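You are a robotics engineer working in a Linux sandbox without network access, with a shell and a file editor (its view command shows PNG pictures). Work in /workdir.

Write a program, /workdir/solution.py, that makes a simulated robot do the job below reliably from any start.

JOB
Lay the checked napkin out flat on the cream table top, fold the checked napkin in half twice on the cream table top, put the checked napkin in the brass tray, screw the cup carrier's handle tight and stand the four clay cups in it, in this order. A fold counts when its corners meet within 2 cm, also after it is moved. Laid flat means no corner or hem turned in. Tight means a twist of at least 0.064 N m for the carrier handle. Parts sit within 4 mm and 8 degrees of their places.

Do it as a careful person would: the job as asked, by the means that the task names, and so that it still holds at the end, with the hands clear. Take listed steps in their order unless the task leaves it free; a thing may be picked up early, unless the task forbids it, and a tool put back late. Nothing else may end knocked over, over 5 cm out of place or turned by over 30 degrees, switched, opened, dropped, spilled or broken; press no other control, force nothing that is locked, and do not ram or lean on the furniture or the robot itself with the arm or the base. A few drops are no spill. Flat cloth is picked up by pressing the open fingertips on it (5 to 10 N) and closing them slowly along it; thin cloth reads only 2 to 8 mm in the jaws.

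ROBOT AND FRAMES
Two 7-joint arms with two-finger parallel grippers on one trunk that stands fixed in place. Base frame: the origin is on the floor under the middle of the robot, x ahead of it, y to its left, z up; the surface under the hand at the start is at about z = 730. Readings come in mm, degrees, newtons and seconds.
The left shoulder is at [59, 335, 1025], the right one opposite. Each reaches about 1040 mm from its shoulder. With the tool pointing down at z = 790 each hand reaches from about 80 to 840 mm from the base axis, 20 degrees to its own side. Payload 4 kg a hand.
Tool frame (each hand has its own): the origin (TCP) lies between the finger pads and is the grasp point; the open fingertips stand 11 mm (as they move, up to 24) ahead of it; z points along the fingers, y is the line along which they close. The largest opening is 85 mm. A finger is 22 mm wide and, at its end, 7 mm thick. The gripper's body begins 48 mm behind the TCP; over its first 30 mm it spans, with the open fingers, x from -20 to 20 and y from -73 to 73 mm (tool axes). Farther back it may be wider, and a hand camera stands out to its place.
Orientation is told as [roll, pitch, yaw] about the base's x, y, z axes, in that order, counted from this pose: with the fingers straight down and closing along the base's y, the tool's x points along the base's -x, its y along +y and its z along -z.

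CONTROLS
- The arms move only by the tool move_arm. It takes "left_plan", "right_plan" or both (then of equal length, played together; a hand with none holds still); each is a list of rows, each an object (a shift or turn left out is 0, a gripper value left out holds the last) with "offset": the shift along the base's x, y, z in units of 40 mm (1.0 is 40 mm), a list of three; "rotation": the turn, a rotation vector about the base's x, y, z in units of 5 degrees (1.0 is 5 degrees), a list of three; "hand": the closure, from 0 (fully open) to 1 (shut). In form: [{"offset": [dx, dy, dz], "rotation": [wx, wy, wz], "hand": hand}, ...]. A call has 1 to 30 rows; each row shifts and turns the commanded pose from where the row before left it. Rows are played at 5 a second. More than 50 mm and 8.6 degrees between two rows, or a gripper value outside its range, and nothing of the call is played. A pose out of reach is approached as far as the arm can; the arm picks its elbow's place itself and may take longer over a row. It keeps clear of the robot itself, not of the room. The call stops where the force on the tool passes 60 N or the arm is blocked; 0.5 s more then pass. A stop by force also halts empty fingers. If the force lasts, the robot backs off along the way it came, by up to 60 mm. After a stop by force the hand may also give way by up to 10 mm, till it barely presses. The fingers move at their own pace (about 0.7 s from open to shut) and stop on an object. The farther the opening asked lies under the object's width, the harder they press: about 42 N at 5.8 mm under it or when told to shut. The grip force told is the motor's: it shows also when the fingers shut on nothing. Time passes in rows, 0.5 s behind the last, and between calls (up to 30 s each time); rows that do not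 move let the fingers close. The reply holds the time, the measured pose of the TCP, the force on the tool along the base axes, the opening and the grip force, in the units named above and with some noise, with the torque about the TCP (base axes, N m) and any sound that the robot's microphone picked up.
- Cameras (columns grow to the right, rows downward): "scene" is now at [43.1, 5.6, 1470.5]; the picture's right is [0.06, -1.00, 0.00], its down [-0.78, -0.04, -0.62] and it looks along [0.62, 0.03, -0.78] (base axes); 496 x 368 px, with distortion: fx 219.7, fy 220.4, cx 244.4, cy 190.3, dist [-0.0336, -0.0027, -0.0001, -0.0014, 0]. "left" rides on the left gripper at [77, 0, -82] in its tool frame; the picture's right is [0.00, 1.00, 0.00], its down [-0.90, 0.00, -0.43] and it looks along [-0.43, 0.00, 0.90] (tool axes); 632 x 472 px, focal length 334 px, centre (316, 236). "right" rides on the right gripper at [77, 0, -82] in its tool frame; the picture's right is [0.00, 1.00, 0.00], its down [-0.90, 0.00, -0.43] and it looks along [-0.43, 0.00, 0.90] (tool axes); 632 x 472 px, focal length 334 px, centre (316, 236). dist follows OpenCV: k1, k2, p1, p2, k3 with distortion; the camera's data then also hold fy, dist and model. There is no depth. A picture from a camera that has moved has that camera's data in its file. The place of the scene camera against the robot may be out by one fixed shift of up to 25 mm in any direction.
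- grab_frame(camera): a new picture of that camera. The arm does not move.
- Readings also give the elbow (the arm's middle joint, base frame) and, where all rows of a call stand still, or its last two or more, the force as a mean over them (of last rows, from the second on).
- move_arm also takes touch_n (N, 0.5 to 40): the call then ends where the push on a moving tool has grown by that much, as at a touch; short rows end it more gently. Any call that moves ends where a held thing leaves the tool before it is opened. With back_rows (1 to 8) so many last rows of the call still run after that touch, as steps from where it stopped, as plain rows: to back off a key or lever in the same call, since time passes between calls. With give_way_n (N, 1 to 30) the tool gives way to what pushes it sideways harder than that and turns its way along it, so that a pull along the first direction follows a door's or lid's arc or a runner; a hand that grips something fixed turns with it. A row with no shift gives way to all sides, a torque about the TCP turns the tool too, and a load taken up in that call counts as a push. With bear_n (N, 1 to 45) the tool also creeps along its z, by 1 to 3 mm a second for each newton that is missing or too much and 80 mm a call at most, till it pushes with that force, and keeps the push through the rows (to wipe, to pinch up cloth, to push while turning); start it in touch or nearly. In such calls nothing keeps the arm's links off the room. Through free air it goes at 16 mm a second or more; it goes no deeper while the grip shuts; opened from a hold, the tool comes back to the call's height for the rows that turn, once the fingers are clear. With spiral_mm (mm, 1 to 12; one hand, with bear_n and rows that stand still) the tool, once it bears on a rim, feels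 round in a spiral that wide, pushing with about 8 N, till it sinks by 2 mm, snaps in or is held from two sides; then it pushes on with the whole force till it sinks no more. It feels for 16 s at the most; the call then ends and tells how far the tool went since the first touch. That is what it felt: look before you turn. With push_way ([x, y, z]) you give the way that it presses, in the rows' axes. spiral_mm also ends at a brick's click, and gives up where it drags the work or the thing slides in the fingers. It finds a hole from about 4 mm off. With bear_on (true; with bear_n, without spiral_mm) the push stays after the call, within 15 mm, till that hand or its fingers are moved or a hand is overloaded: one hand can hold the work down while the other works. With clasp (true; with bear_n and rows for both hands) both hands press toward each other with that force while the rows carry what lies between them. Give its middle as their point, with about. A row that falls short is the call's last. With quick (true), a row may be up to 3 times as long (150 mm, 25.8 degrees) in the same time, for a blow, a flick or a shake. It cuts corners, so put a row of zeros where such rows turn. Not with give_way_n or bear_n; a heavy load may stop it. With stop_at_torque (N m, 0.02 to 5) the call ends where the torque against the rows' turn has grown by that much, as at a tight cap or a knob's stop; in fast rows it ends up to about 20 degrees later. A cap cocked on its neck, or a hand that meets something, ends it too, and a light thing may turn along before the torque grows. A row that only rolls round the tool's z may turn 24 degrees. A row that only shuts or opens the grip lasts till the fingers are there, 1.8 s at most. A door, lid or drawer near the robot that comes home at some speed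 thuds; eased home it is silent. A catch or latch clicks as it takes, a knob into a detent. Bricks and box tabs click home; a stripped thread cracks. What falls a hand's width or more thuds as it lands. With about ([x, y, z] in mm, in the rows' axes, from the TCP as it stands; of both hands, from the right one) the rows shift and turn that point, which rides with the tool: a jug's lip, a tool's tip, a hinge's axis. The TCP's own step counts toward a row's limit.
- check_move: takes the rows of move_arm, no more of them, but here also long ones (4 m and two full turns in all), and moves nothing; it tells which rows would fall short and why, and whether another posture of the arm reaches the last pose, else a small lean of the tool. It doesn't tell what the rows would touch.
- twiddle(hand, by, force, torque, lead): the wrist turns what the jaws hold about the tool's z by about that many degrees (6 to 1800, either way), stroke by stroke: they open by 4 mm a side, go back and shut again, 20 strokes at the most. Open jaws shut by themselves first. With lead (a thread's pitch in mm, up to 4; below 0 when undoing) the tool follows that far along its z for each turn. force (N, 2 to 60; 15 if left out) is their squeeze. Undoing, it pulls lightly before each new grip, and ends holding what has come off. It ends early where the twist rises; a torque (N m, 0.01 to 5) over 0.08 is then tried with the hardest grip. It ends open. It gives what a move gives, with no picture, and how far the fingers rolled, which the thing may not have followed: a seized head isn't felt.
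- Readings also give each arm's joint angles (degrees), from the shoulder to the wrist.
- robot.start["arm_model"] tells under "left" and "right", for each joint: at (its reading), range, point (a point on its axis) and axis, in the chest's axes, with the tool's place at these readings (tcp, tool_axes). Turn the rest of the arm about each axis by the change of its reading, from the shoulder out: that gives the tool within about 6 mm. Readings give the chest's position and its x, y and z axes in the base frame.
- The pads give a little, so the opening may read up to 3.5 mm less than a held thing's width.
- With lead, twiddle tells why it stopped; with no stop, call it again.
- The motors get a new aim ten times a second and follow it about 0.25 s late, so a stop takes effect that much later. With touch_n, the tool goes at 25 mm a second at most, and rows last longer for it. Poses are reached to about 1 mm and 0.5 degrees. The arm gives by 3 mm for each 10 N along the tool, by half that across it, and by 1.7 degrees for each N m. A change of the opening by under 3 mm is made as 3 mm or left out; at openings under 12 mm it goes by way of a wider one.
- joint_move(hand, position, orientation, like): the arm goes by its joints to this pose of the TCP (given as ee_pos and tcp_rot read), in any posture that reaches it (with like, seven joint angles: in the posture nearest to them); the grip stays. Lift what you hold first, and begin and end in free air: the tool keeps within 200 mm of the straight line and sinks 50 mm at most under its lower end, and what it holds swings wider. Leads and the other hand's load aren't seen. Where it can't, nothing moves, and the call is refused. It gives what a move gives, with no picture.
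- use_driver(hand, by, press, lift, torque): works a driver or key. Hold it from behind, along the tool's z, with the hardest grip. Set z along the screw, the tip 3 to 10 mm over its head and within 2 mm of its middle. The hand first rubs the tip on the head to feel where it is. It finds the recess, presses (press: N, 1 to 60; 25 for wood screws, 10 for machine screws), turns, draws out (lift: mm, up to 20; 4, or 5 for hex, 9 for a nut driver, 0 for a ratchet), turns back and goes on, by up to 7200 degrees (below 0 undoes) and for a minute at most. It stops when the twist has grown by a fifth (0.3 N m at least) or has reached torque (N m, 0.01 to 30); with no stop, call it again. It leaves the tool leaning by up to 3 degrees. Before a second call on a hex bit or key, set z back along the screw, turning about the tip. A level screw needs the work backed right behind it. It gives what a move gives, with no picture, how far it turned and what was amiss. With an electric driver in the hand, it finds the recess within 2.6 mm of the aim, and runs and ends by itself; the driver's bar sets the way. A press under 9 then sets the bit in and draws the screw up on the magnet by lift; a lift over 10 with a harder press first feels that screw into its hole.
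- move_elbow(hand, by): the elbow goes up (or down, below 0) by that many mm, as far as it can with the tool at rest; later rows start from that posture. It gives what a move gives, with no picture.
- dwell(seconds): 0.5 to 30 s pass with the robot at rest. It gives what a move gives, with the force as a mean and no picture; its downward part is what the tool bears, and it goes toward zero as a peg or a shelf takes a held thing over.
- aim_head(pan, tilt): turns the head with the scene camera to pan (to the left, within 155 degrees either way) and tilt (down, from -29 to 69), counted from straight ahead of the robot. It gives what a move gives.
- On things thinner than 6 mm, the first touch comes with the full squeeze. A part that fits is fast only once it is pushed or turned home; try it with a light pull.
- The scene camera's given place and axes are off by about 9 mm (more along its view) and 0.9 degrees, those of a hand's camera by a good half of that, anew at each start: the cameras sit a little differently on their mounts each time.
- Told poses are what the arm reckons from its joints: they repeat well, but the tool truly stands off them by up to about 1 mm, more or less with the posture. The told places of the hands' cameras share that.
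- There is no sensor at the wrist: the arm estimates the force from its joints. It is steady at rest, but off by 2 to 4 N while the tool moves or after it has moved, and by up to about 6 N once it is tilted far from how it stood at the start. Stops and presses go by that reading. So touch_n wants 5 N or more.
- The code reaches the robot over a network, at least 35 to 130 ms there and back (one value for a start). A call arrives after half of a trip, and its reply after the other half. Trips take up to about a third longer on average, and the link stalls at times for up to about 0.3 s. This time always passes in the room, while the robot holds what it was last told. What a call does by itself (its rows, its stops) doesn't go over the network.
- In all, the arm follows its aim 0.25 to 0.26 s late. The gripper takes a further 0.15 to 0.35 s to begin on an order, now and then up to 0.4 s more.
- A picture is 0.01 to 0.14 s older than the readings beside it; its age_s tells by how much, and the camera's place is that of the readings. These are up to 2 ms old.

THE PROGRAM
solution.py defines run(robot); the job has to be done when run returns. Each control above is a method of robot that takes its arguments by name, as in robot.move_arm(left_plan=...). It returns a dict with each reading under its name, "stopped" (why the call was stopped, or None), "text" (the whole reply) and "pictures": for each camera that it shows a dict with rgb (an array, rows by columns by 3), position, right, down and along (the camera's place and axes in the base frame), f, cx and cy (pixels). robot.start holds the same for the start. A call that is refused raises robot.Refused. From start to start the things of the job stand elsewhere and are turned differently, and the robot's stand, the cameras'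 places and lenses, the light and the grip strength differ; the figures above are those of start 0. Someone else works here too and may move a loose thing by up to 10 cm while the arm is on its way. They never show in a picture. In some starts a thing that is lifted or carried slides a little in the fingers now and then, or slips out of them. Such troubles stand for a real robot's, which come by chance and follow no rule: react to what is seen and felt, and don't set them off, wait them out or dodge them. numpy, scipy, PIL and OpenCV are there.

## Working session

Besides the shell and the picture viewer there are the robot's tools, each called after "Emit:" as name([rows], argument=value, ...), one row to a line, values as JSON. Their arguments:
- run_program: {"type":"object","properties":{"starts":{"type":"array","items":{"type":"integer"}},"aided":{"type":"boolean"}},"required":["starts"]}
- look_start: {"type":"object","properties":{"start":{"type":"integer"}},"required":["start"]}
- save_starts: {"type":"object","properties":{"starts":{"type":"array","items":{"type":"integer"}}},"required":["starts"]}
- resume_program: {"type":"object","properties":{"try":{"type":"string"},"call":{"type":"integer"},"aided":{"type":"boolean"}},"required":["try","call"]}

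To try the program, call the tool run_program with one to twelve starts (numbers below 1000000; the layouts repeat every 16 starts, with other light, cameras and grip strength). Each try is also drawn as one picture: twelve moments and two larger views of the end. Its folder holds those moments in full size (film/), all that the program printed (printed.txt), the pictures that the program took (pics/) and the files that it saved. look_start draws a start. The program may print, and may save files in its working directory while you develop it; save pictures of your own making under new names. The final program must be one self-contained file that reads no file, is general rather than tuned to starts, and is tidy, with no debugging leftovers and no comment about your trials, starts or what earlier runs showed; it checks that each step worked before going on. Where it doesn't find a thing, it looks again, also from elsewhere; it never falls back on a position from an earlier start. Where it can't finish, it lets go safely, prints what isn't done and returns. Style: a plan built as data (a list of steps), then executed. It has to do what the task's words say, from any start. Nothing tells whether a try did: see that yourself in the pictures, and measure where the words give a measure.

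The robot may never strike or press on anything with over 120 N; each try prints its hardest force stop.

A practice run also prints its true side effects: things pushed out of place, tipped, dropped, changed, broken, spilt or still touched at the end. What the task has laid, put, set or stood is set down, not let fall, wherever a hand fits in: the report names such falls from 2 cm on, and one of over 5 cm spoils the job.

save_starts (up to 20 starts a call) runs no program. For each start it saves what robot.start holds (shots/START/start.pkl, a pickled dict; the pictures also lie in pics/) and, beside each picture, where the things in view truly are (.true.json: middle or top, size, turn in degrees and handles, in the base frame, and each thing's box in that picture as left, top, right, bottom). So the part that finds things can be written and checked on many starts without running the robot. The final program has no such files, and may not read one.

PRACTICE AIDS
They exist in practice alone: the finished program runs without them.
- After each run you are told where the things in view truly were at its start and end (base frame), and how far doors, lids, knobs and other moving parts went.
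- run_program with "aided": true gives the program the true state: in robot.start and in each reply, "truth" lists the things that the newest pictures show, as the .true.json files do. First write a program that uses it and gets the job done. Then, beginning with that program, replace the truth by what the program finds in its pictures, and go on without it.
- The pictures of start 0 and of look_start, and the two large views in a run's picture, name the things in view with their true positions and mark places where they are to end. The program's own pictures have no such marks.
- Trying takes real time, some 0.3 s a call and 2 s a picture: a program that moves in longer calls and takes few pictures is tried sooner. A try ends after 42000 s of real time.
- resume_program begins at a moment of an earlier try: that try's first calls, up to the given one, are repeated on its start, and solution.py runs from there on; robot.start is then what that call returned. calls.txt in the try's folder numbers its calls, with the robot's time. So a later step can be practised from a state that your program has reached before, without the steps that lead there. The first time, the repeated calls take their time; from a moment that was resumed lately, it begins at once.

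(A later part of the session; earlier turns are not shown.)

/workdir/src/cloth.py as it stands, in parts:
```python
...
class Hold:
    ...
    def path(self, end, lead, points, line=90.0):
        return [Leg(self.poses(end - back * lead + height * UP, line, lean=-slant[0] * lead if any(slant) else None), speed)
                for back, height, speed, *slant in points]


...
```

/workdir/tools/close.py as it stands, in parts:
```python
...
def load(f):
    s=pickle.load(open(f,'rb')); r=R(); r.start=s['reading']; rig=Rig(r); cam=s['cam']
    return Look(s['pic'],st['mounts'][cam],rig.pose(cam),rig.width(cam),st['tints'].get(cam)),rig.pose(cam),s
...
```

View /workdir/runs/094_start1000/film.png

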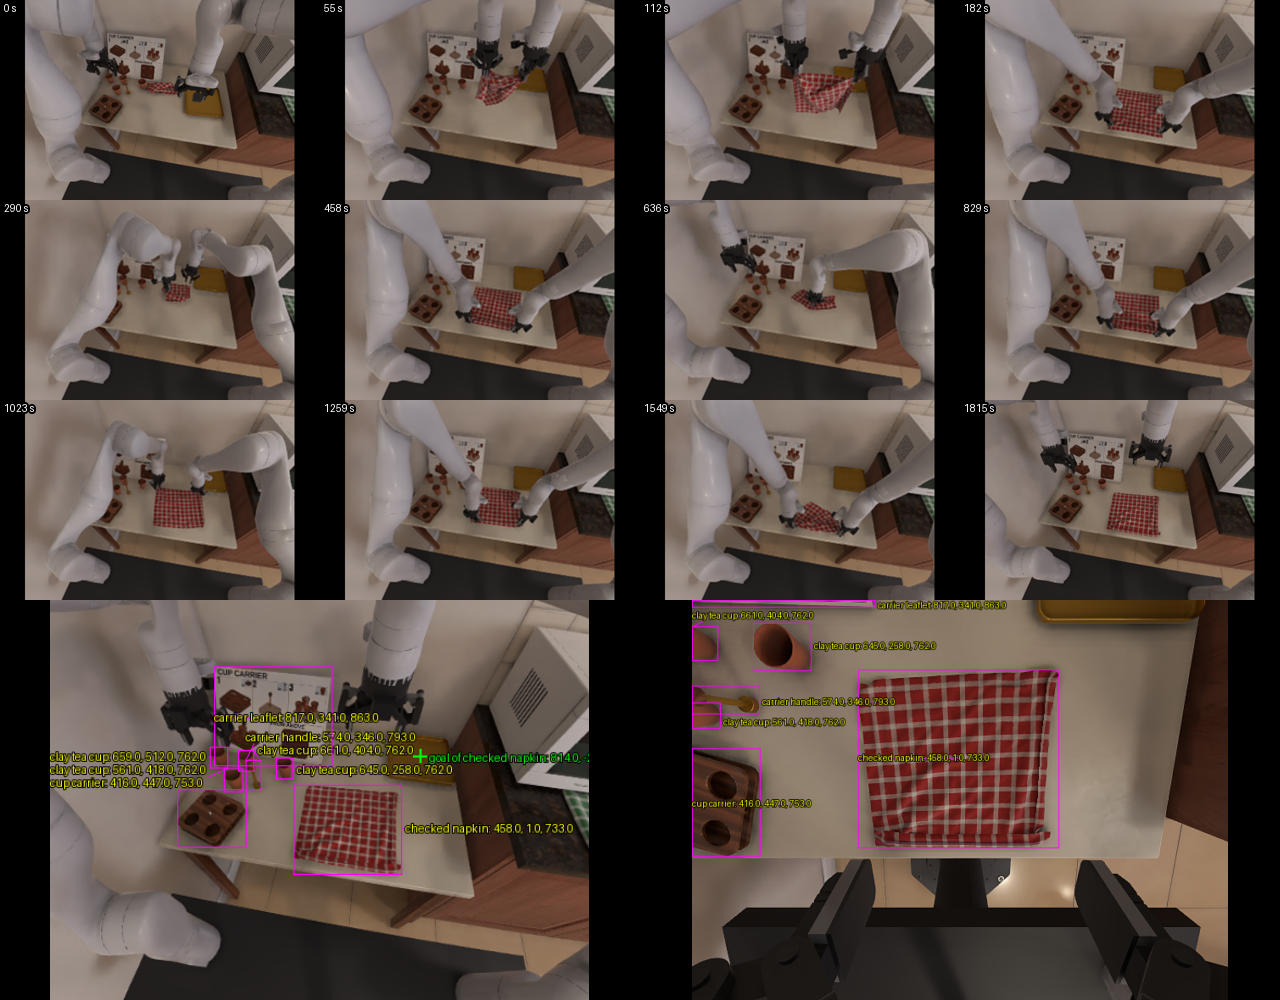

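View /workdir/runs/094_start1008/film.png

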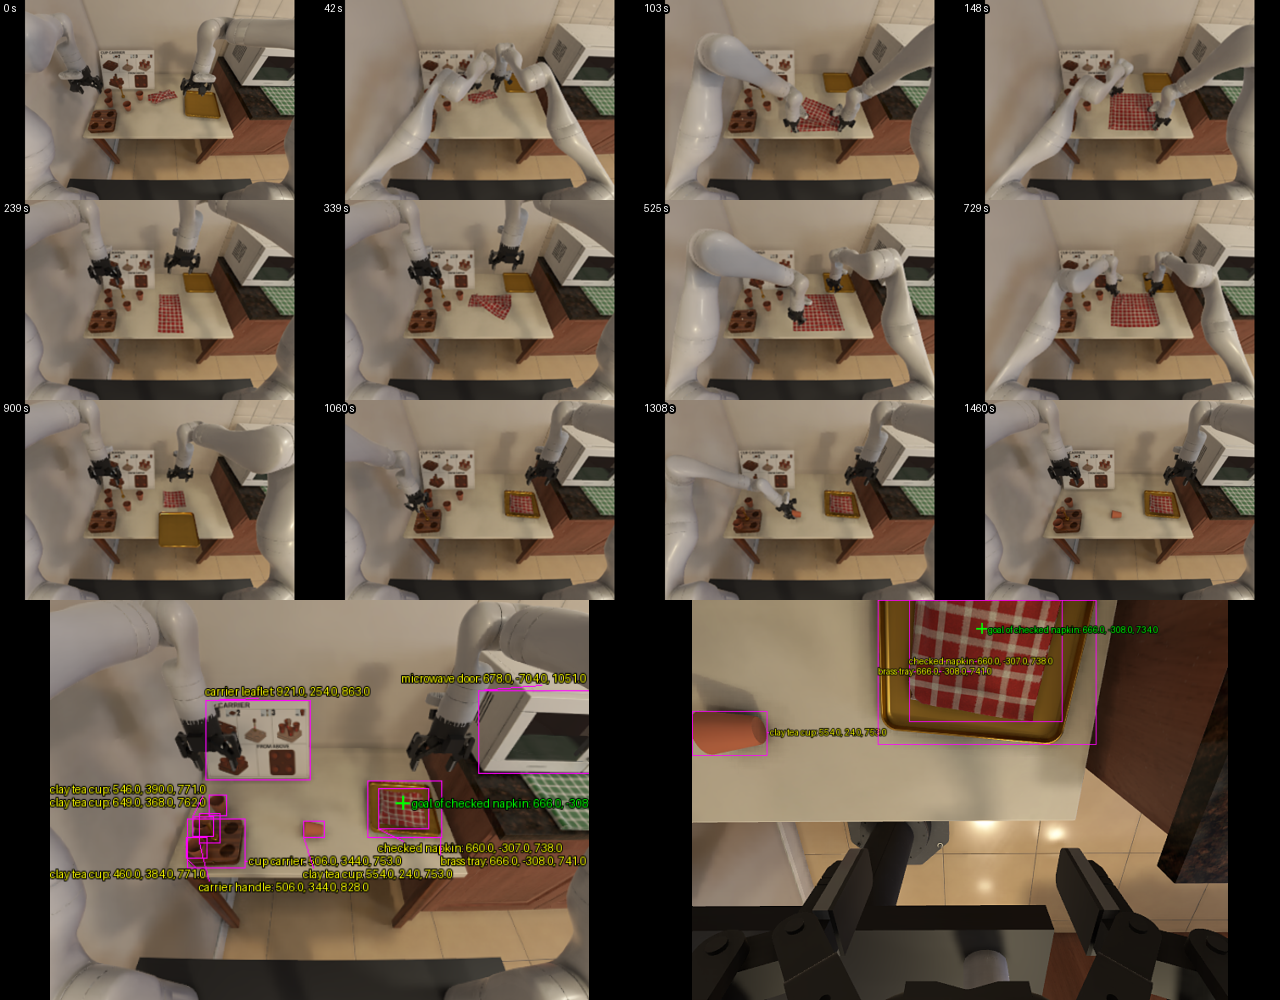

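View /workdir/runs/094_start1004/film.png

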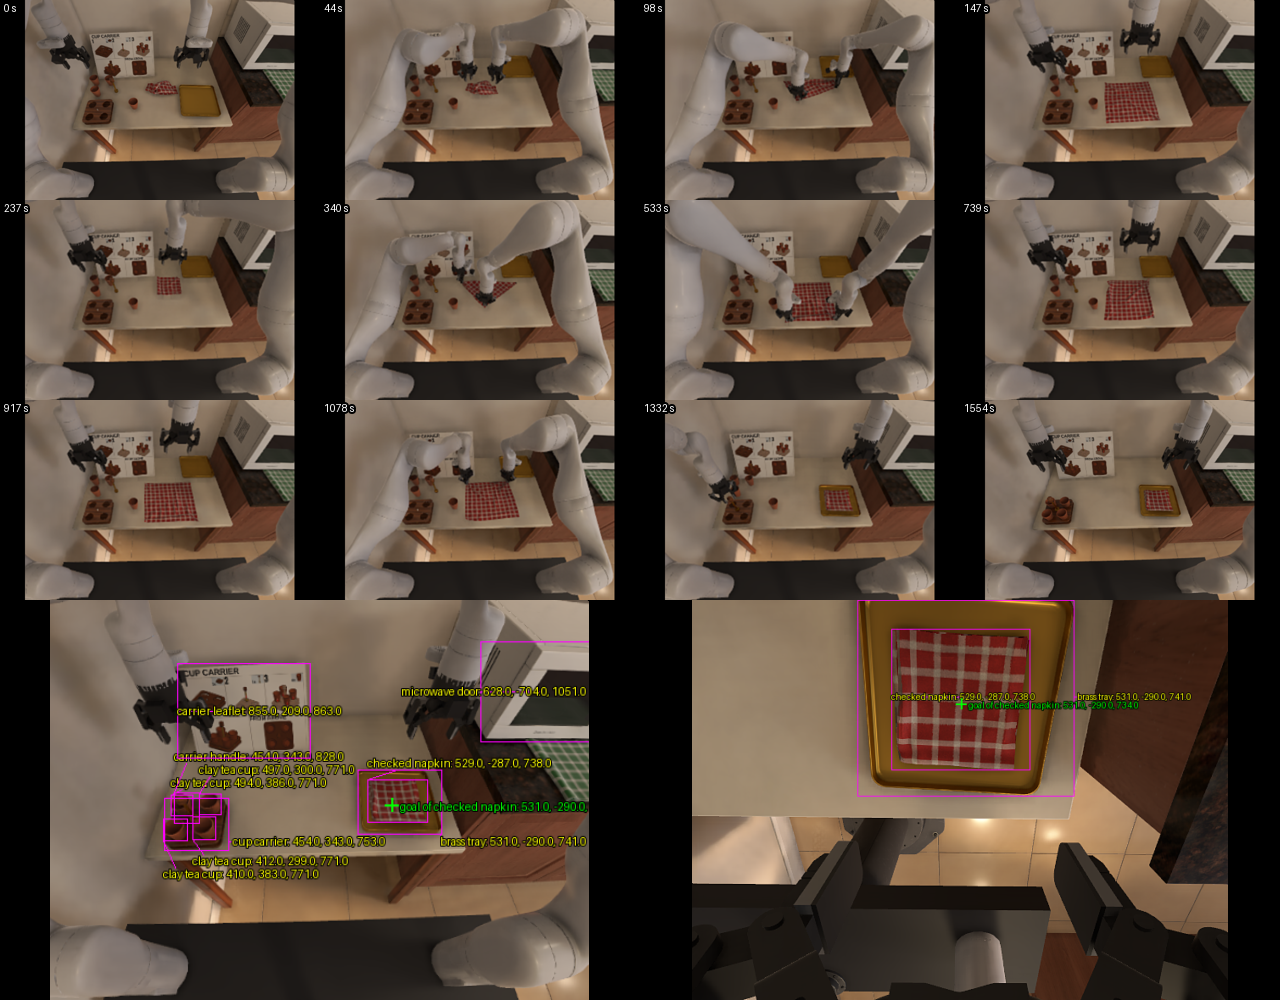

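View /workdir/runs/094_start1003/film.png

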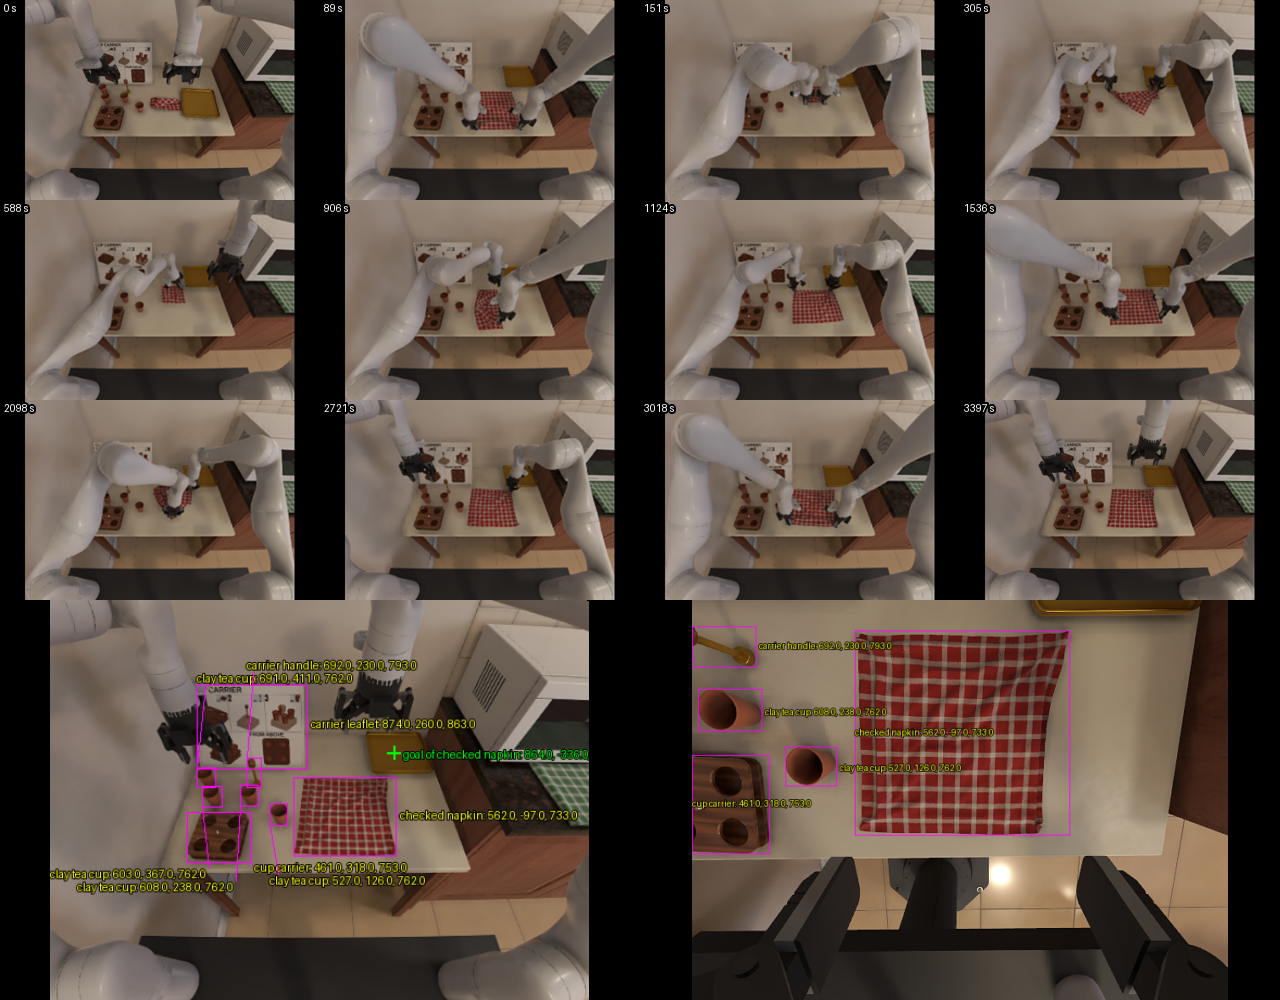

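View /workdir/runs/094_start1009/film.png

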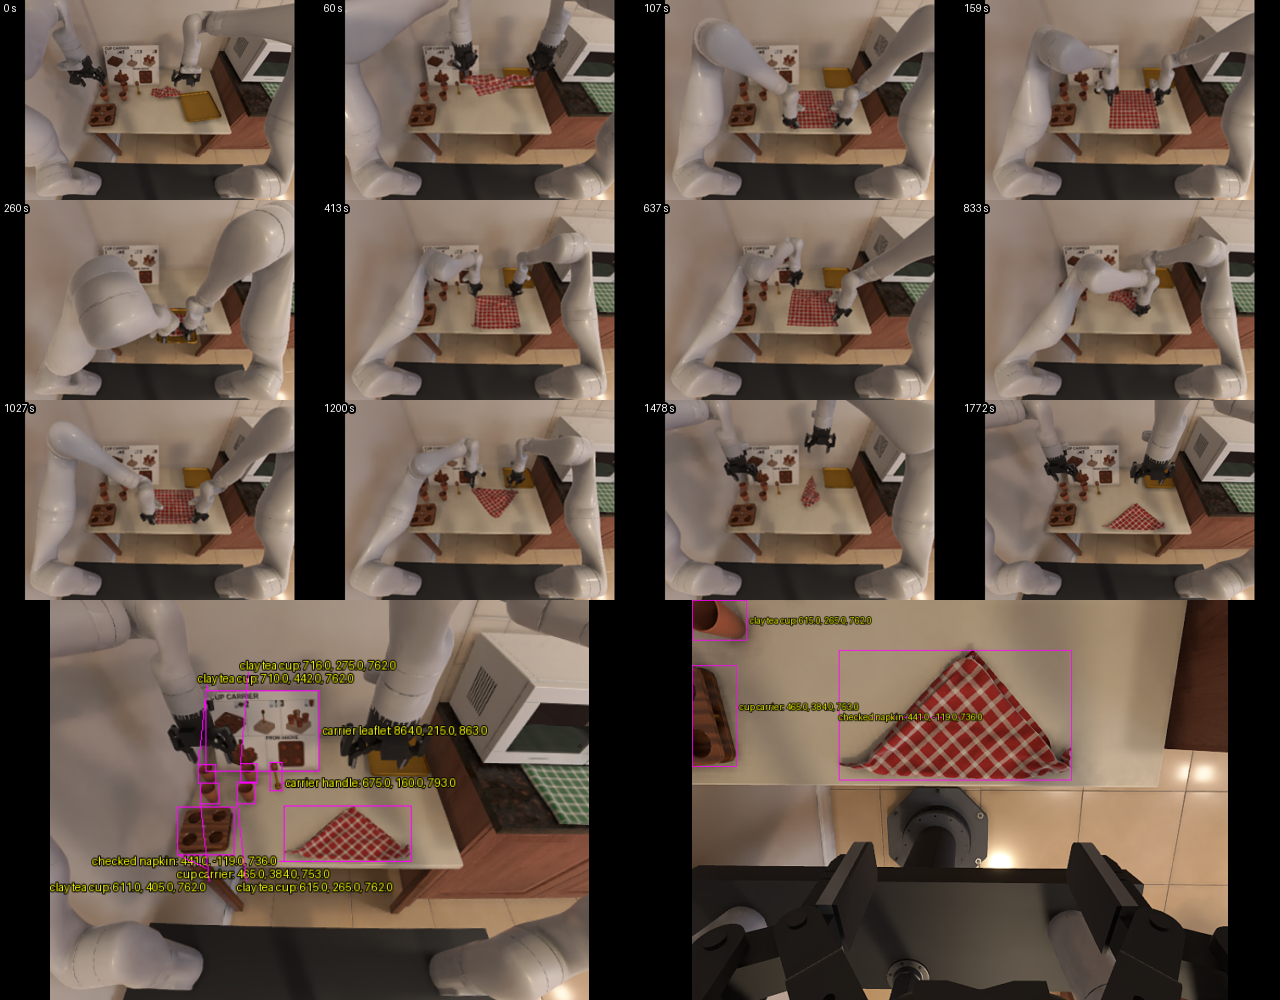

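```bash
cd /workdir && sed -n 1000,1015p solution.py; grep -n "def corners_meet" -A32 solution.py; sed -n '/^PLAN/,$p' solution.py | head -150
```

```text
PINCH_FORCE, SMOOTH_FORCE, FIRM_GRIP = 7.0, 4.0, 24.0
LEAST_CLOTH, STIFF_RIDGE, MOST_CLOTH = 0.5, 5.0, 16.0
AWAY, TOWARD = 1, -1
# Ways to lay a hem: where it ends (x from the table's middle), and the path as (mm before the end, height, speed).
HEM_LAYS = {AWAY: (35, [(380, 350, 240), (380, 170, 200), (120, 60, 200), (0, 5, 140)]),
            TOWARD: (-277, [(430, 350, 240), (430, 325, 100), (260, 250, 200), (60, 60, 200), (0, 4, 120)])}
DRAPE = [(235, 195, 240), (235, 165, 100), (124, 119, 200), (45, 30, 200), (0, 7, 110)]
SCOOP_OPENING, SCOOP_BITE, SCOOP_LEAN, OVER_RIM = 36.0, 26.0, 12.0, 40.0
MOST_LAYS = 10
GAP_IN_STRIP, GAP_ON_TABLE, GAP_IN_TRAY = 17.5, 17.2, 20.0


@dataclass(frozen=True)
class Bite:
    """How a corner is pinched: the opening, how far inside the corner, and the push on the table."""
    opening: float
1447:def corners_meet(cell, folds, limit):
1448-    """The limit leaves a margin for the estimate's error, which shrinks with each further try."""
1449-    return is_folded(cell.napkin, folds) and cell.napkin.gap(folds) < limit + np.clip(cell.packets - 1, 0, 3)
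1450-
1451-
1452-def check_fold(cell, folds, near, limit):
1453-    if folds == 2:
1454-        cell.withdraw(LEFT)
1455-    see_napkin(cell, near, 490 if folds == 1 else 340)
1456-    if not corners_meet(cell, folds, limit):
1457-        raise Trouble("its corners do not meet")
1458-    cell.folds = folds
1459-
1460-
1461-def fold_first(cell):
1462-    """Lifts the middle line, turns it to point ahead and lays the doubled napkin toward the left."""
1463-    pinch_middle(cell, (180, 180), (9, 9))
1464-    end = at_height([cell.table[0] - 123, lane(cell) + 105], TABLE_Z)
1465-    drape(cell, (180, 180), end, heading(90), 0, DRAPE, np.array([0, 18, 1]))
1466-    check_fold(cell, 1, end - [0, 83, 0], GAP_IN_STRIP)
1467-
1468-
1469-def fold_second(cell):
1470-    """Lifts the strip's middle, by the crease and by both layers, and lays it down toward the robot."""
1471-    pinch_middle(cell, (180, 0), (9, 24), (2, 1))
1472-    if cell.rig.width(RIGHT) > STIFF_RIDGE:
1473-        spread_corners(cell.rig, 0)
1474-        raise Trouble("the jaws do not close on both its layers")
1475-    end = packet_place(cell)
1476-    drape(cell, (180, 0), end, heading(180), 90, long_drape(min(cell.table[0] + 290, 900) - end[0]))
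1477-    cell.packets += 1
1478-    check_fold(cell, 2, end + [83, 0, 0], GAP_ON_TABLE)
1479-
PLAN = [
    Step("find how the hand cameras sit", calibrate),
    Step("find the table and the things on it", survey),
    Step("loosen the napkin", loosen),
    Step("make room for the napkin", park_tray),
    Step("lay the napkin out flat", lay_flat, 4, lambda cell: loosen),
    Step("fold the napkin in half", fold_first, 6, napkin_needs),
    Step("fold the napkin in half again", fold_second, 8, napkin_needs),
    Step("draw the tray up", fetch_tray),
    Step("put the napkin in the tray", put_in_tray, 6, napkin_needs),
    Step("slide the tray back to its place", return_tray),
    Step("make room round the carrier", draw_carrier),
    Step("stand the handle on the carrier's stud", set_handle, 6),
    Step("screw the handle tight", tighten, 4, lambda cell: set_handle),
    Step("stand the four cups in the carrier", stand_cups, 10),
    Step("take the hands clear", clear_hands),
]


def execute(cell, plan):
    actions = [step.action for step in plan]
    failures, index, resume = [0] * len(plan), 0, None
    while index < len(plan):
        try:
            index, resume = actions.index(resume(cell)) if resume else index, None
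            plan[index].action(cell)
            index += 1
        except (Trouble, ValueError, cv2.error) as trouble:
            print(f"Could not {plan[index].aim}: {trouble}.")
            let_go(cell)
            failures[index] += 1
            resume = plan[index].resume
            if failures[index] == plan[index].tries:
                print("Not done: " + "; ".join(step.aim for step in plan[index:-1]) + ".")
                return
    print("The job is done.")


def run(robot):
    execute(Cell(Rig(robot)), PLAN)
```

```bash
cd /workdir && sed -n 1496,1545p solution.py; grep -n "def see_napkin" -A40 solution.py; for s in 1003 1009; do echo == $s; grep -n "grab_frame" runs/094_start$s/calls.txt | cut -c1-120 | head -70 | tail -45; ls runs/094_start$s/pics | grep png | head -80 | tr '\n' ' '; done; ls tools
```

```text
        raise Trouble("the tray stands too near it")
    press_on(cell.rig, hover(cell, poses), PINCH_FORCE, 8)
    widths, step = np.linspace(SCOOP_OPENING, 2, int(SCOOP_OPENING / 3.5), retstep=True)
    rows = [{"offset": (-step / 2 * inward / 40).tolist(), "hand": closure(width)} for width in widths[1:]]
    cell.rig.call("move_arm", bear_n=PINCH_FORCE, **each(poses, rows + [{}]))
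    shut(cell.rig, poses, 10, MOST_CLOTH)


def put_in_tray(cell):
    """Draws the folded napkin by its crease over the tray's rim, so low that its layers stay on one another."""
    rig, middle = cell.rig, cell.tray[0]
    scoop(cell)
    held = {side: rig.pose(side) for side in (LEFT, RIGHT)}
    start = (held[LEFT].tip + held[RIGHT].tip) / 2

    def at(x, height):
        return {side: reachable(side, pose.shifted(at_height([x, start[1]], TABLE_Z + height) - start), heading(0))
                for side, pose in held.items()}

    rim, end = middle[0] + TRAY_SIDE / 2, middle[0] - 72
    rig.reach(Leg(at(start[0] - 12, OVER_RIM), speed=100), Leg(at(rim - 45, OVER_RIM), speed=100),
              Leg(at(end + 25, TRAY_FLOOR + 12), speed=100), Leg(at(end, TRAY_FLOOR + 7), speed=70))
    let_stand(cell, at(end, TRAY_FLOOR + 7))
    check_fold(cell, 2, middle + TRAY_FLOOR * UP, GAP_IN_TRAY)
    if np.abs(cell.napkin.outline - middle)[:, :2].max() > TRAY_SIDE / 2 - 4:
        raise Trouble("it lies on the tray's rim")
    cell.folded_away = True


def touches_tray(cell, napkin):
    middle, yaw = cell.tray
    return np.abs((napkin.outline - middle) @ np.c_[heading(yaw), heading(yaw + 90)]).max(1).min() < TRAY_SIDE / 2


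def napkin_needs(cell):
    """The action that the napkin calls for as it lies now."""
    if touches_tray(cell, see_napkin(cell, cell.napkin.middle)):
        return loosen
    if cell.folds == 1 and corners_meet(cell, 1, GAP_IN_STRIP + 2):
        return fold_second
    if cell.folds == 2 and corners_meet(cell, 2, GAP_ON_TABLE + 2):
        return fetch_tray
    return park_tray


def loosen(cell):
    """A napkin that has been worked on in vain is shaken out."""
    if cell.napkin:
        shake_out(cell)

1051:def see_napkin(cell, near=None, height=490):
1052-    """Finds the napkin, at first looking from that high over the point or over the napkin's lane,
1053-    then from over the part of it that was in view."""
1054-    near = at_height([cell.table[0] - 100, lane(cell)], TABLE_Z) if near is None else near
1055-    for higher in (0, 15, 30, 50):
1056-        napkin = cell.search("the napkin", lambda look: find_napkin(look, cell.table, near[2] + 2), RIGHT, near,
1057-                             height + higher, {LEFT: cell.resting(LEFT)})
1058-        if napkin.whole:
1059-            cell.napkin = napkin
1060-            cell.note_standing(cell.last_look)
1061-            return napkin
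1062-        near = at_height(napkin.middle, near[2])
1063-    raise Trouble("the napkin cannot be seen whole")
1064-
1065-
1066-def over(poses, height):
1067-    return {side: pose.but(tip=at_height(pose.tip, TABLE_Z + height)) for side, pose in poses.items()}
1068-
1069-
1070-def hover(cell, poses, aim=None):
1071-    """Brings these hands over the napkin and checks that it still lies where it was seen last. If there is
1072-    an aim, each hand looks from close by, and aim(side, look) tells where its fingertips are to go."""
1073-    before = cell.last_look
1074-    cell.travel({side: reachable(side, pose) for side, pose in over(poses, 60).items()})
1075-    for side in [side for side in (RIGHT, LEFT) if side in poses][:2 if aim else 1]:
1076-        if has_moved("red", before, cell.look(side), over(poses, 1)[side].tip):
1077-            raise Trouble("the napkin has been moved")
1078-        if aim:
1079-            tip = aim(side, cell.last_look)
1080-            poses = {**poses, side: poses[side].but(tip=tip - PRESS_CREEP * heading(azimuth(tip - SHOULDER[side])))}
1081-    return poses
1082-
1083-
1084-def press_on(rig, poses, force, height=3.0):
1085-    """Presses the fingertips of these hovering hands on the napkin."""
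1086-    rig.reach(Leg(over(poses, 20), speed=140), Leg(over(poses, height), speed=140))
1087-    rig.call("move_arm", bear_n=force, **each(poses, [{}] * 4))
1088-
1089-
1090-def pinch(rig, poses, force=PINCH_FORCE):
1091-    press_on(rig, poses, force)
== 1003
108:108 252.8 s grab_frame
110:110 255.5 s grab_frame
112:112 259.1 s grab_frame
116:116 271.7 s grab_frame
118:118 273.6 s grab_frame
120:120 275.0 s grab_frame
122:122 280.4 s grab_frame
133:133 309.5 s grab_frame
135:135 314.7 s grab_frame
146:146 341.4 s grab_frame
148:148 345.3 s grab_frame
159:159 371.6 s grab_frame
161:161 374.7 s grab_frame
166:166 383.3 s grab_frame
168:168 386.9 s grab_frame
178:178 409.8 s grab_frame
180:180 413.0 s grab_frame
190:190 438.2 s grab_frame
192:192 443.2 s grab_frame
198:198 451.7 s grab_frame
200:200 456.2 s grab_frame
206:206 464.8 s grab_frame
208:208 469.8 s grab_frame
214:214 479.7 s grab_frame
216:216 484.5 s grab_frame
222:222 493.1 s grab_frame
224:224 496.6 s grab_frame
230:230 504.1 s grab_frame
232:232 508.3 s grab_frame
233:233 508.4 s grab_frame
242:242 533.2 s grab_frame
244:244 537.4 s grab_frame
245:245 537.4 s grab_frame
256:256 570.9 s grab_frame
259:259 574.4 s grab_frame
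261:261 577.0 s grab_frame
263:263 579.7 s grab_frame
266:266 586.5 s grab_frame
281:281 621.0 s grab_frame
283:283 627.2 s grab_frame
294:294 654.9 s grab_frame
296:296 659.6 s grab_frame
307:307 687.4 s grab_frame
309:309 691.0 s grab_frame
320:320 718.8 s grab_frame
000_left.png 000_right.png 000_scene.png 006_right.png 008_left.png 010_right.png 013_right.png 018_right.png 021_right.png 035_right.png 038_right.png 052_right.png 054_right.png 062_right.png 064_right.png 065_left.png 075_right.png 078_right.png 079_left.png 093_right.png 095_right.png 098_right.png 1001_right.png 1003_right.png 1013_right.png 1015_right.png 1021_right.png 1023_right.png 1024_left.png 1037_right.png 1039_right.png 103_right.png 1040_left.png 1051_right.png 1054_right.png 1056_right.png 1058_right.png 105_right.png 1061_left.png 1077_right.png 1079_right.png 1090_right.png 1092_right.png 1103_right.png 1105_right.png 1115_right.png 1117_right.png 1129_right.png 1131_right.png 1141_right.png 1143_right.png 1154_right.png 1156_right.png 1168_right.png 1170_right.png 1181_right.png 1183_right.png 118_right.png 1193_right.png 1196_right.png 1199_right.png 1207_right.png 1209_right.png 1211_right.png 1213_right.png 1215_right.png 1217_right.png 1219_right.png 121_right.png 1221_right.png 1223_right.png 1225_right.png 1235_right.png 1237_right.png 123_right.png 1248_right.png 1250_right.png 1261_right.png 1263_right.png 1274_right.png == 1009
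103:103 227.4 s grab_frame
107:107 240.2 s grab_frame
109:109 244.8 s grab_frame
119:119 274.3 s grab_frame
122:122 277.7 s grab_frame
124:124 279.2 s grab_frame
127:127 283.7 s grab_frame
134:134 306.5 s grab_frame
136:136 309.5 s grab_frame
138:138 313.2 s grab_frame
142:142 326.2 s grab_frame
144:144 328.0 s grab_frame
146:146 329.4 s grab_frame
148:148 334.2 s grab_frame
159:159 363.4 s grab_frame
161:161 370.0 s grab_frame
172:172 398.5 s grab_frame
174:174 403.0 s grab_frame
184:184 427.5 s grab_frame
186:186 428.9 s grab_frame
188:188 432.6 s grab_frame
194:194 440.3 s grab_frame
196:196 444.3 s grab_frame
197:197 444.3 s grab_frame
206:206 468.6 s grab_frame
208:208 473.6 s grab_frame
209:209 473.7 s grab_frame
220:220 505.8 s grab_frame
223:223 509.4 s grab_frame
225:225 512.5 s grab_frame
227:227 515.1 s grab_frame
230:230 523.3 s grab_frame
247:247 569.6 s grab_frame
249:249 575.8 s grab_frame
259:259 601.4 s grab_frame
261:261 603.0 s grab_frame
263:263 607.5 s grab_frame
273:273 632.2 s grab_frame
275:275 636.6 s grab_frame
281:281 645.2 s grab_frame
283:283 649.5 s grab_frame
284:284 649.5 s grab_frame
293:293 672.1 s grab_frame
295:295 676.5 s grab_frame
296:296 676.6 s grab_frame
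000_left.png 000_right.png 000_scene.png 006_right.png 008_left.png 010_right.png 013_right.png 018_right.png 021_right.png 023_right.png 039_right.png 041_right.png 056_right.png 058_right.png 071_right.png 074_right.png 081_right.png 083_right.png 085_right.png 092_right.png 094_right.png 097_right.png 098_left.png 109_right.png 111_right.png 112_left.png 126_right.png 128_right.png 130_right.png 135_right.png 138_right.png 150_right.png 153_right.png 155_right.png 158_right.png 166_right.png 168_right.png 171_right.png 175_right.png 177_right.png 179_right.png 182_right.png 194_right.png 196_right.png 209_right.png 211_right.png 222_right.png 224_right.png 226_right.png 233_right.png 235_right.png 236_left.png 246_right.png 248_right.png 249_left.png 261_right.png 264_right.png 267_right.png 269_right.png 272_left.png 291_right.png 293_right.png 304_right.png 306_right.png 308_right.png 318_right.png 321_right.png 327_right.png 329_right.png 330_left.png 340_right.png 342_right.png 343_left.png 354_right.png 358_right.png 360_right.png 362_right.png 365_left.png 371_right.png 375_left.png build.py
bundles.py
close.py
cuptest.py
data.py
devbuild.py
ears.py
ed.py
feat.py
fitfinger.py
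fitfinger2.py
folds.py
kin.py
layers.py
lint.py
looks.py
mock.py
nap_end.py
nap_sheet.py
naps.py
napview.py
plancheck.py
rect.py
seq.py
shear.py
sheet.py
shots.py
stack.py
standtest.py
testfind.py
truth_summary.py
```

```bash
cd /workdir && python3 - <<'E'
import json,glob,os,re
import numpy as np
from PIL import Image
for s,rng in ((1003,(85,140)),(1009,(120,165))):
    for f in sorted(glob.glob(f'runs/094_start{s}/pics/*_right.json'),key=lambda p:int(os.path.basename(p).split('_')[0])):
        n=int(os.path.basename(f).split('_')[0])
        if rng[0]<=n<=rng[1]:
            d=json.load(open(f)); print(s,n,{k:(np.round(v).tolist() if k in('position',) else v) for k,v in d.items() if k in('position','time_s')})
E
ls runs/094_start1003/pics | grep -c true; head -30 tools/naps.py; head -30 tools/napview.py
```

```text
1003 93 {'position': [675.0, -101.0, 1072.0]}
1003 95 {'position': [814.0, -336.0, 1196.0]}
1003 98 {'position': [742.0, -412.0, 906.0]}
1003 103 {'position': [663.0, -106.0, 1070.0]}
1003 105 {'position': [567.0, -242.0, 893.0]}
1003 118 {'position': [408.0, -109.0, 1074.0]}
1003 121 {'position': [404.0, -108.0, 1220.0]}
1003 123 {'position': [404.0, -107.0, 1220.0]}
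1003 127 {'position': [504.0, -239.0, 896.0]}
1003 136 {'position': [693.0, -102.0, 1218.0]}
1003 138 {'position': [408.0, -109.0, 1200.0]}
1003 140 {'position': [286.0, -188.0, 905.0]}
1009 126 {'position': [671.0, -101.0, 1070.0]}
1009 128 {'position': [809.0, -333.0, 1198.0]}
1009 130 {'position': [735.0, -411.0, 906.0]}
1009 135 {'position': [656.0, -105.0, 1070.0]}
1009 138 {'position': [559.0, -240.0, 893.0]}
1009 150 {'position': [402.0, -104.0, 1073.0]}
1009 153 {'position': [392.0, -108.0, 1220.0]}
1009 155 {'position': [392.0, -107.0, 1220.0]}
1009 158 {'position': [497.0, -234.0, 895.0]}
0
import sys; sys.path.insert(0,'/workdir/tools')
from napview import *
import re
# usage: naps.py cols scale run[:n,n] ...
cols,k=int(sys.argv[1]),float(sys.argv[2]); ims=[]
for a in sys.argv[3:]:
    run,_,ns=a.partition(':'); st=pickle.load(open(f'/workdir/runs/{run}/state.pkl','rb'))
    ns=[int(n) for n in ns.split(',')] if ns else [int(m) for m in re.findall(r'^\[(\d+)\].*? nap ',open(f'/workdir/runs/{run}/printed.txt').read(),re.M)]
    for n in ns:
        l,T=look(run,n,st['tints']['right']); ims.append(draw(l,st['table'],T,k,(200,210),f'{run[-6:]} {n}'))
sheet(ims,cols)
import sys; sys.path.insert(0,'/workdir/tools')
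from testfind import *
def draw(l,tb,T,k=1.1,half=(190,230),tag=''):
    n=find_napkin(l,tb); c=n.middle if n else tb+[-120,-120,0]
    X,Y=np.meshgrid(np.arange(c[0]+half[0],c[0]-half[0],-1/k),np.arange(c[1]+half[1],c[1]-half[1],-1/k),indexing='ij')
    im=np.nan_to_num(sample(l.rgb,l.project(np.stack([X,Y,np.full_like(X,731)],-1))))
    im=(255*(im/255)**.8).astype('u1')[:int(2*half[0]*k),:int(2*half[1]*k),::-1].copy()
    q=lambda p:(int(round((c[1]+half[1]-p[1])*k)),int(round((c[0]+half[0]-p[0])*k)))
    nap=T.get('checked napkin',[None])[0]
    if nap:
        for i,p in enumerate(nap['own_corners']): cv2.circle(im,q(p),3,(255,255,0),1); cv2.putText(im,f'{i}:{p[2]-730:.0f}',np.add(q(p),(5,-5)),0,.45,(255,255,0))
    if n:
        for p in n.outline[::4]: cv2.circle(im,q(p),0,(0,255,0),-1)
        cs=n.corners()
        for a in cs: cv2.line(im,q(a.tip),q(a.tip+20*a.inward),(0,255,255),1); cv2.putText(im,f'{a.angle:.0f}/{a.square:.1f}',np.add(q(a.tip-14*a.inward),(-22,5)),0,.35,(0,0,0))
        ps=sorted(combinations(cs,2),key=lambda p:-pair_score(*p))
        for j,(a,b) in enumerate(ps[:2]): cv2.line(im,q(a.tip),q(b.tip),(255,0,0),2-j); cv2.putText(im,f'{pair_score(a,b):.1f}',q((a.tip+b.tip)/2),0,.5,(255,255,255),2)
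        tag+=f" {n.spread:.2f}/{nap and nap['lies_open']} {n.whole}"
    cv2.putText(im,tag,(4,16),0,.5,(0,0,0),2); return im
def sheet(ims,cols,out='/workdir/viz/a.png'):
    while len(ims)%cols: ims.append(ims[0]*0)
    cv2.imwrite(out,np.vstack([np.hstack(ims[i:i+cols]) for i in range(0,len(ims),cols)]))
if __name__=='__main__':
    ims=[]
    for s in range(96,104):
        run=f'025_start{s}'; R,T=look(run,4); l,T=look(run,7,R.table_tint); ims.append(draw(l,np.array(T['cream table top'][0]['top']),T,1.35,(120,170),str(s)))
    sheet(ims,4,'/workdir/viz/r1.png'); ims=[]
    for run,n in(('008_start3',14),('009_start3',13),('013_start3',11),('018_start3',9)):
        l,T=look(run,n); ims.append(draw(l,np.array([670,10,730]),T,1.0,(190,229.5),run))
    sheet(ims,4,'/workdir/viz/r2.png')
```

```bash
cd /workdir && python3 - <<'E'
import cv2,numpy as np
ims=[]
for s,ns in ((1003,(93,118)),(1009,(126,150))):
    row=[]
    for n in ns:
        im=cv2.imread(f'runs/094_start{s}/pics/{n:03d}_right.png')
        hsv=cv2.cvtColor(im,cv2.COLOR_BGR2HSV)
        m=((hsv[...,0]<7)|(hsv[...,0]>172))&(hsv[...,1]>140)&(hsv[...,2]>60)
        m=cv2.morphologyEx(m.astype('u1'),cv2.MORPH_CLOSE,np.ones((15,15)))
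        k,l,st,c=cv2.connectedComponentsWithStats(m)
        i=1+np.argmax(st[1:,4]); x,y=c[i]
        cr=cv2.getRectSubPix(im,(240,240),(float(x),float(y)))
        cr=cv2.resize(cr,None,fx=2.6,fy=2.6,interpolation=cv2.INTER_CUBIC)
        cv2.putText(cr,f'{s} #{n}',(5,20),0,.7,(255,255,255),2)
        row.append(cr)
    ims.append(np.hstack(row))
cv2.imwrite('viz/tray_refusals.png',np.vstack(ims))
E
```

```text
(no output)
```

View /workdir/viz/tray_refusals.png

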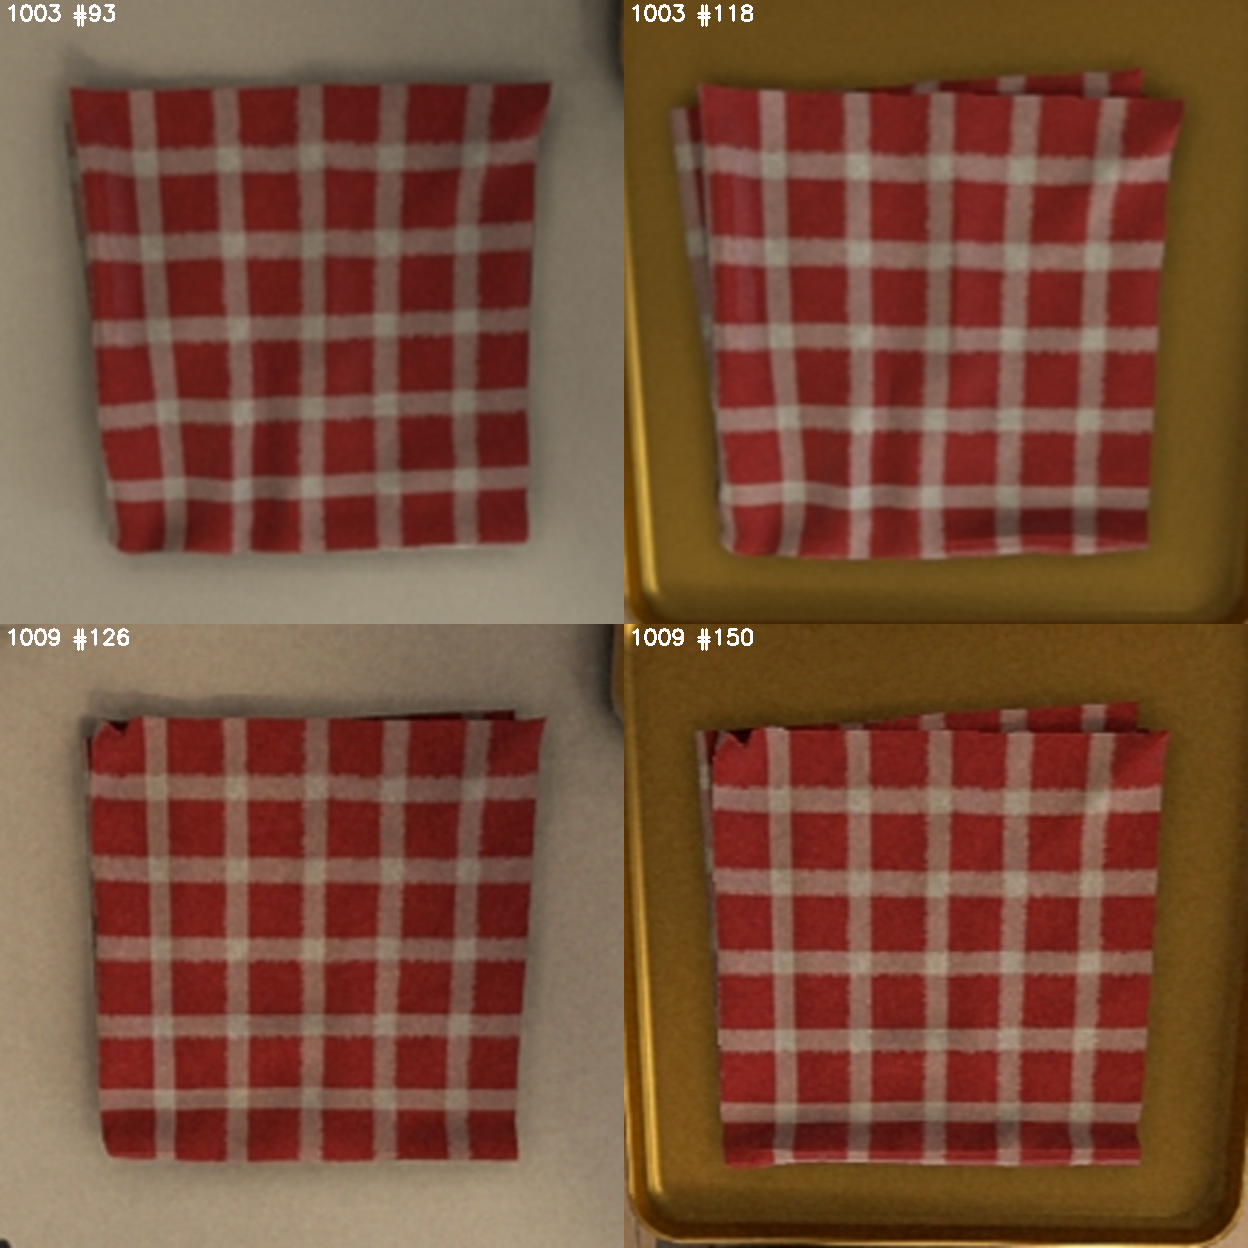

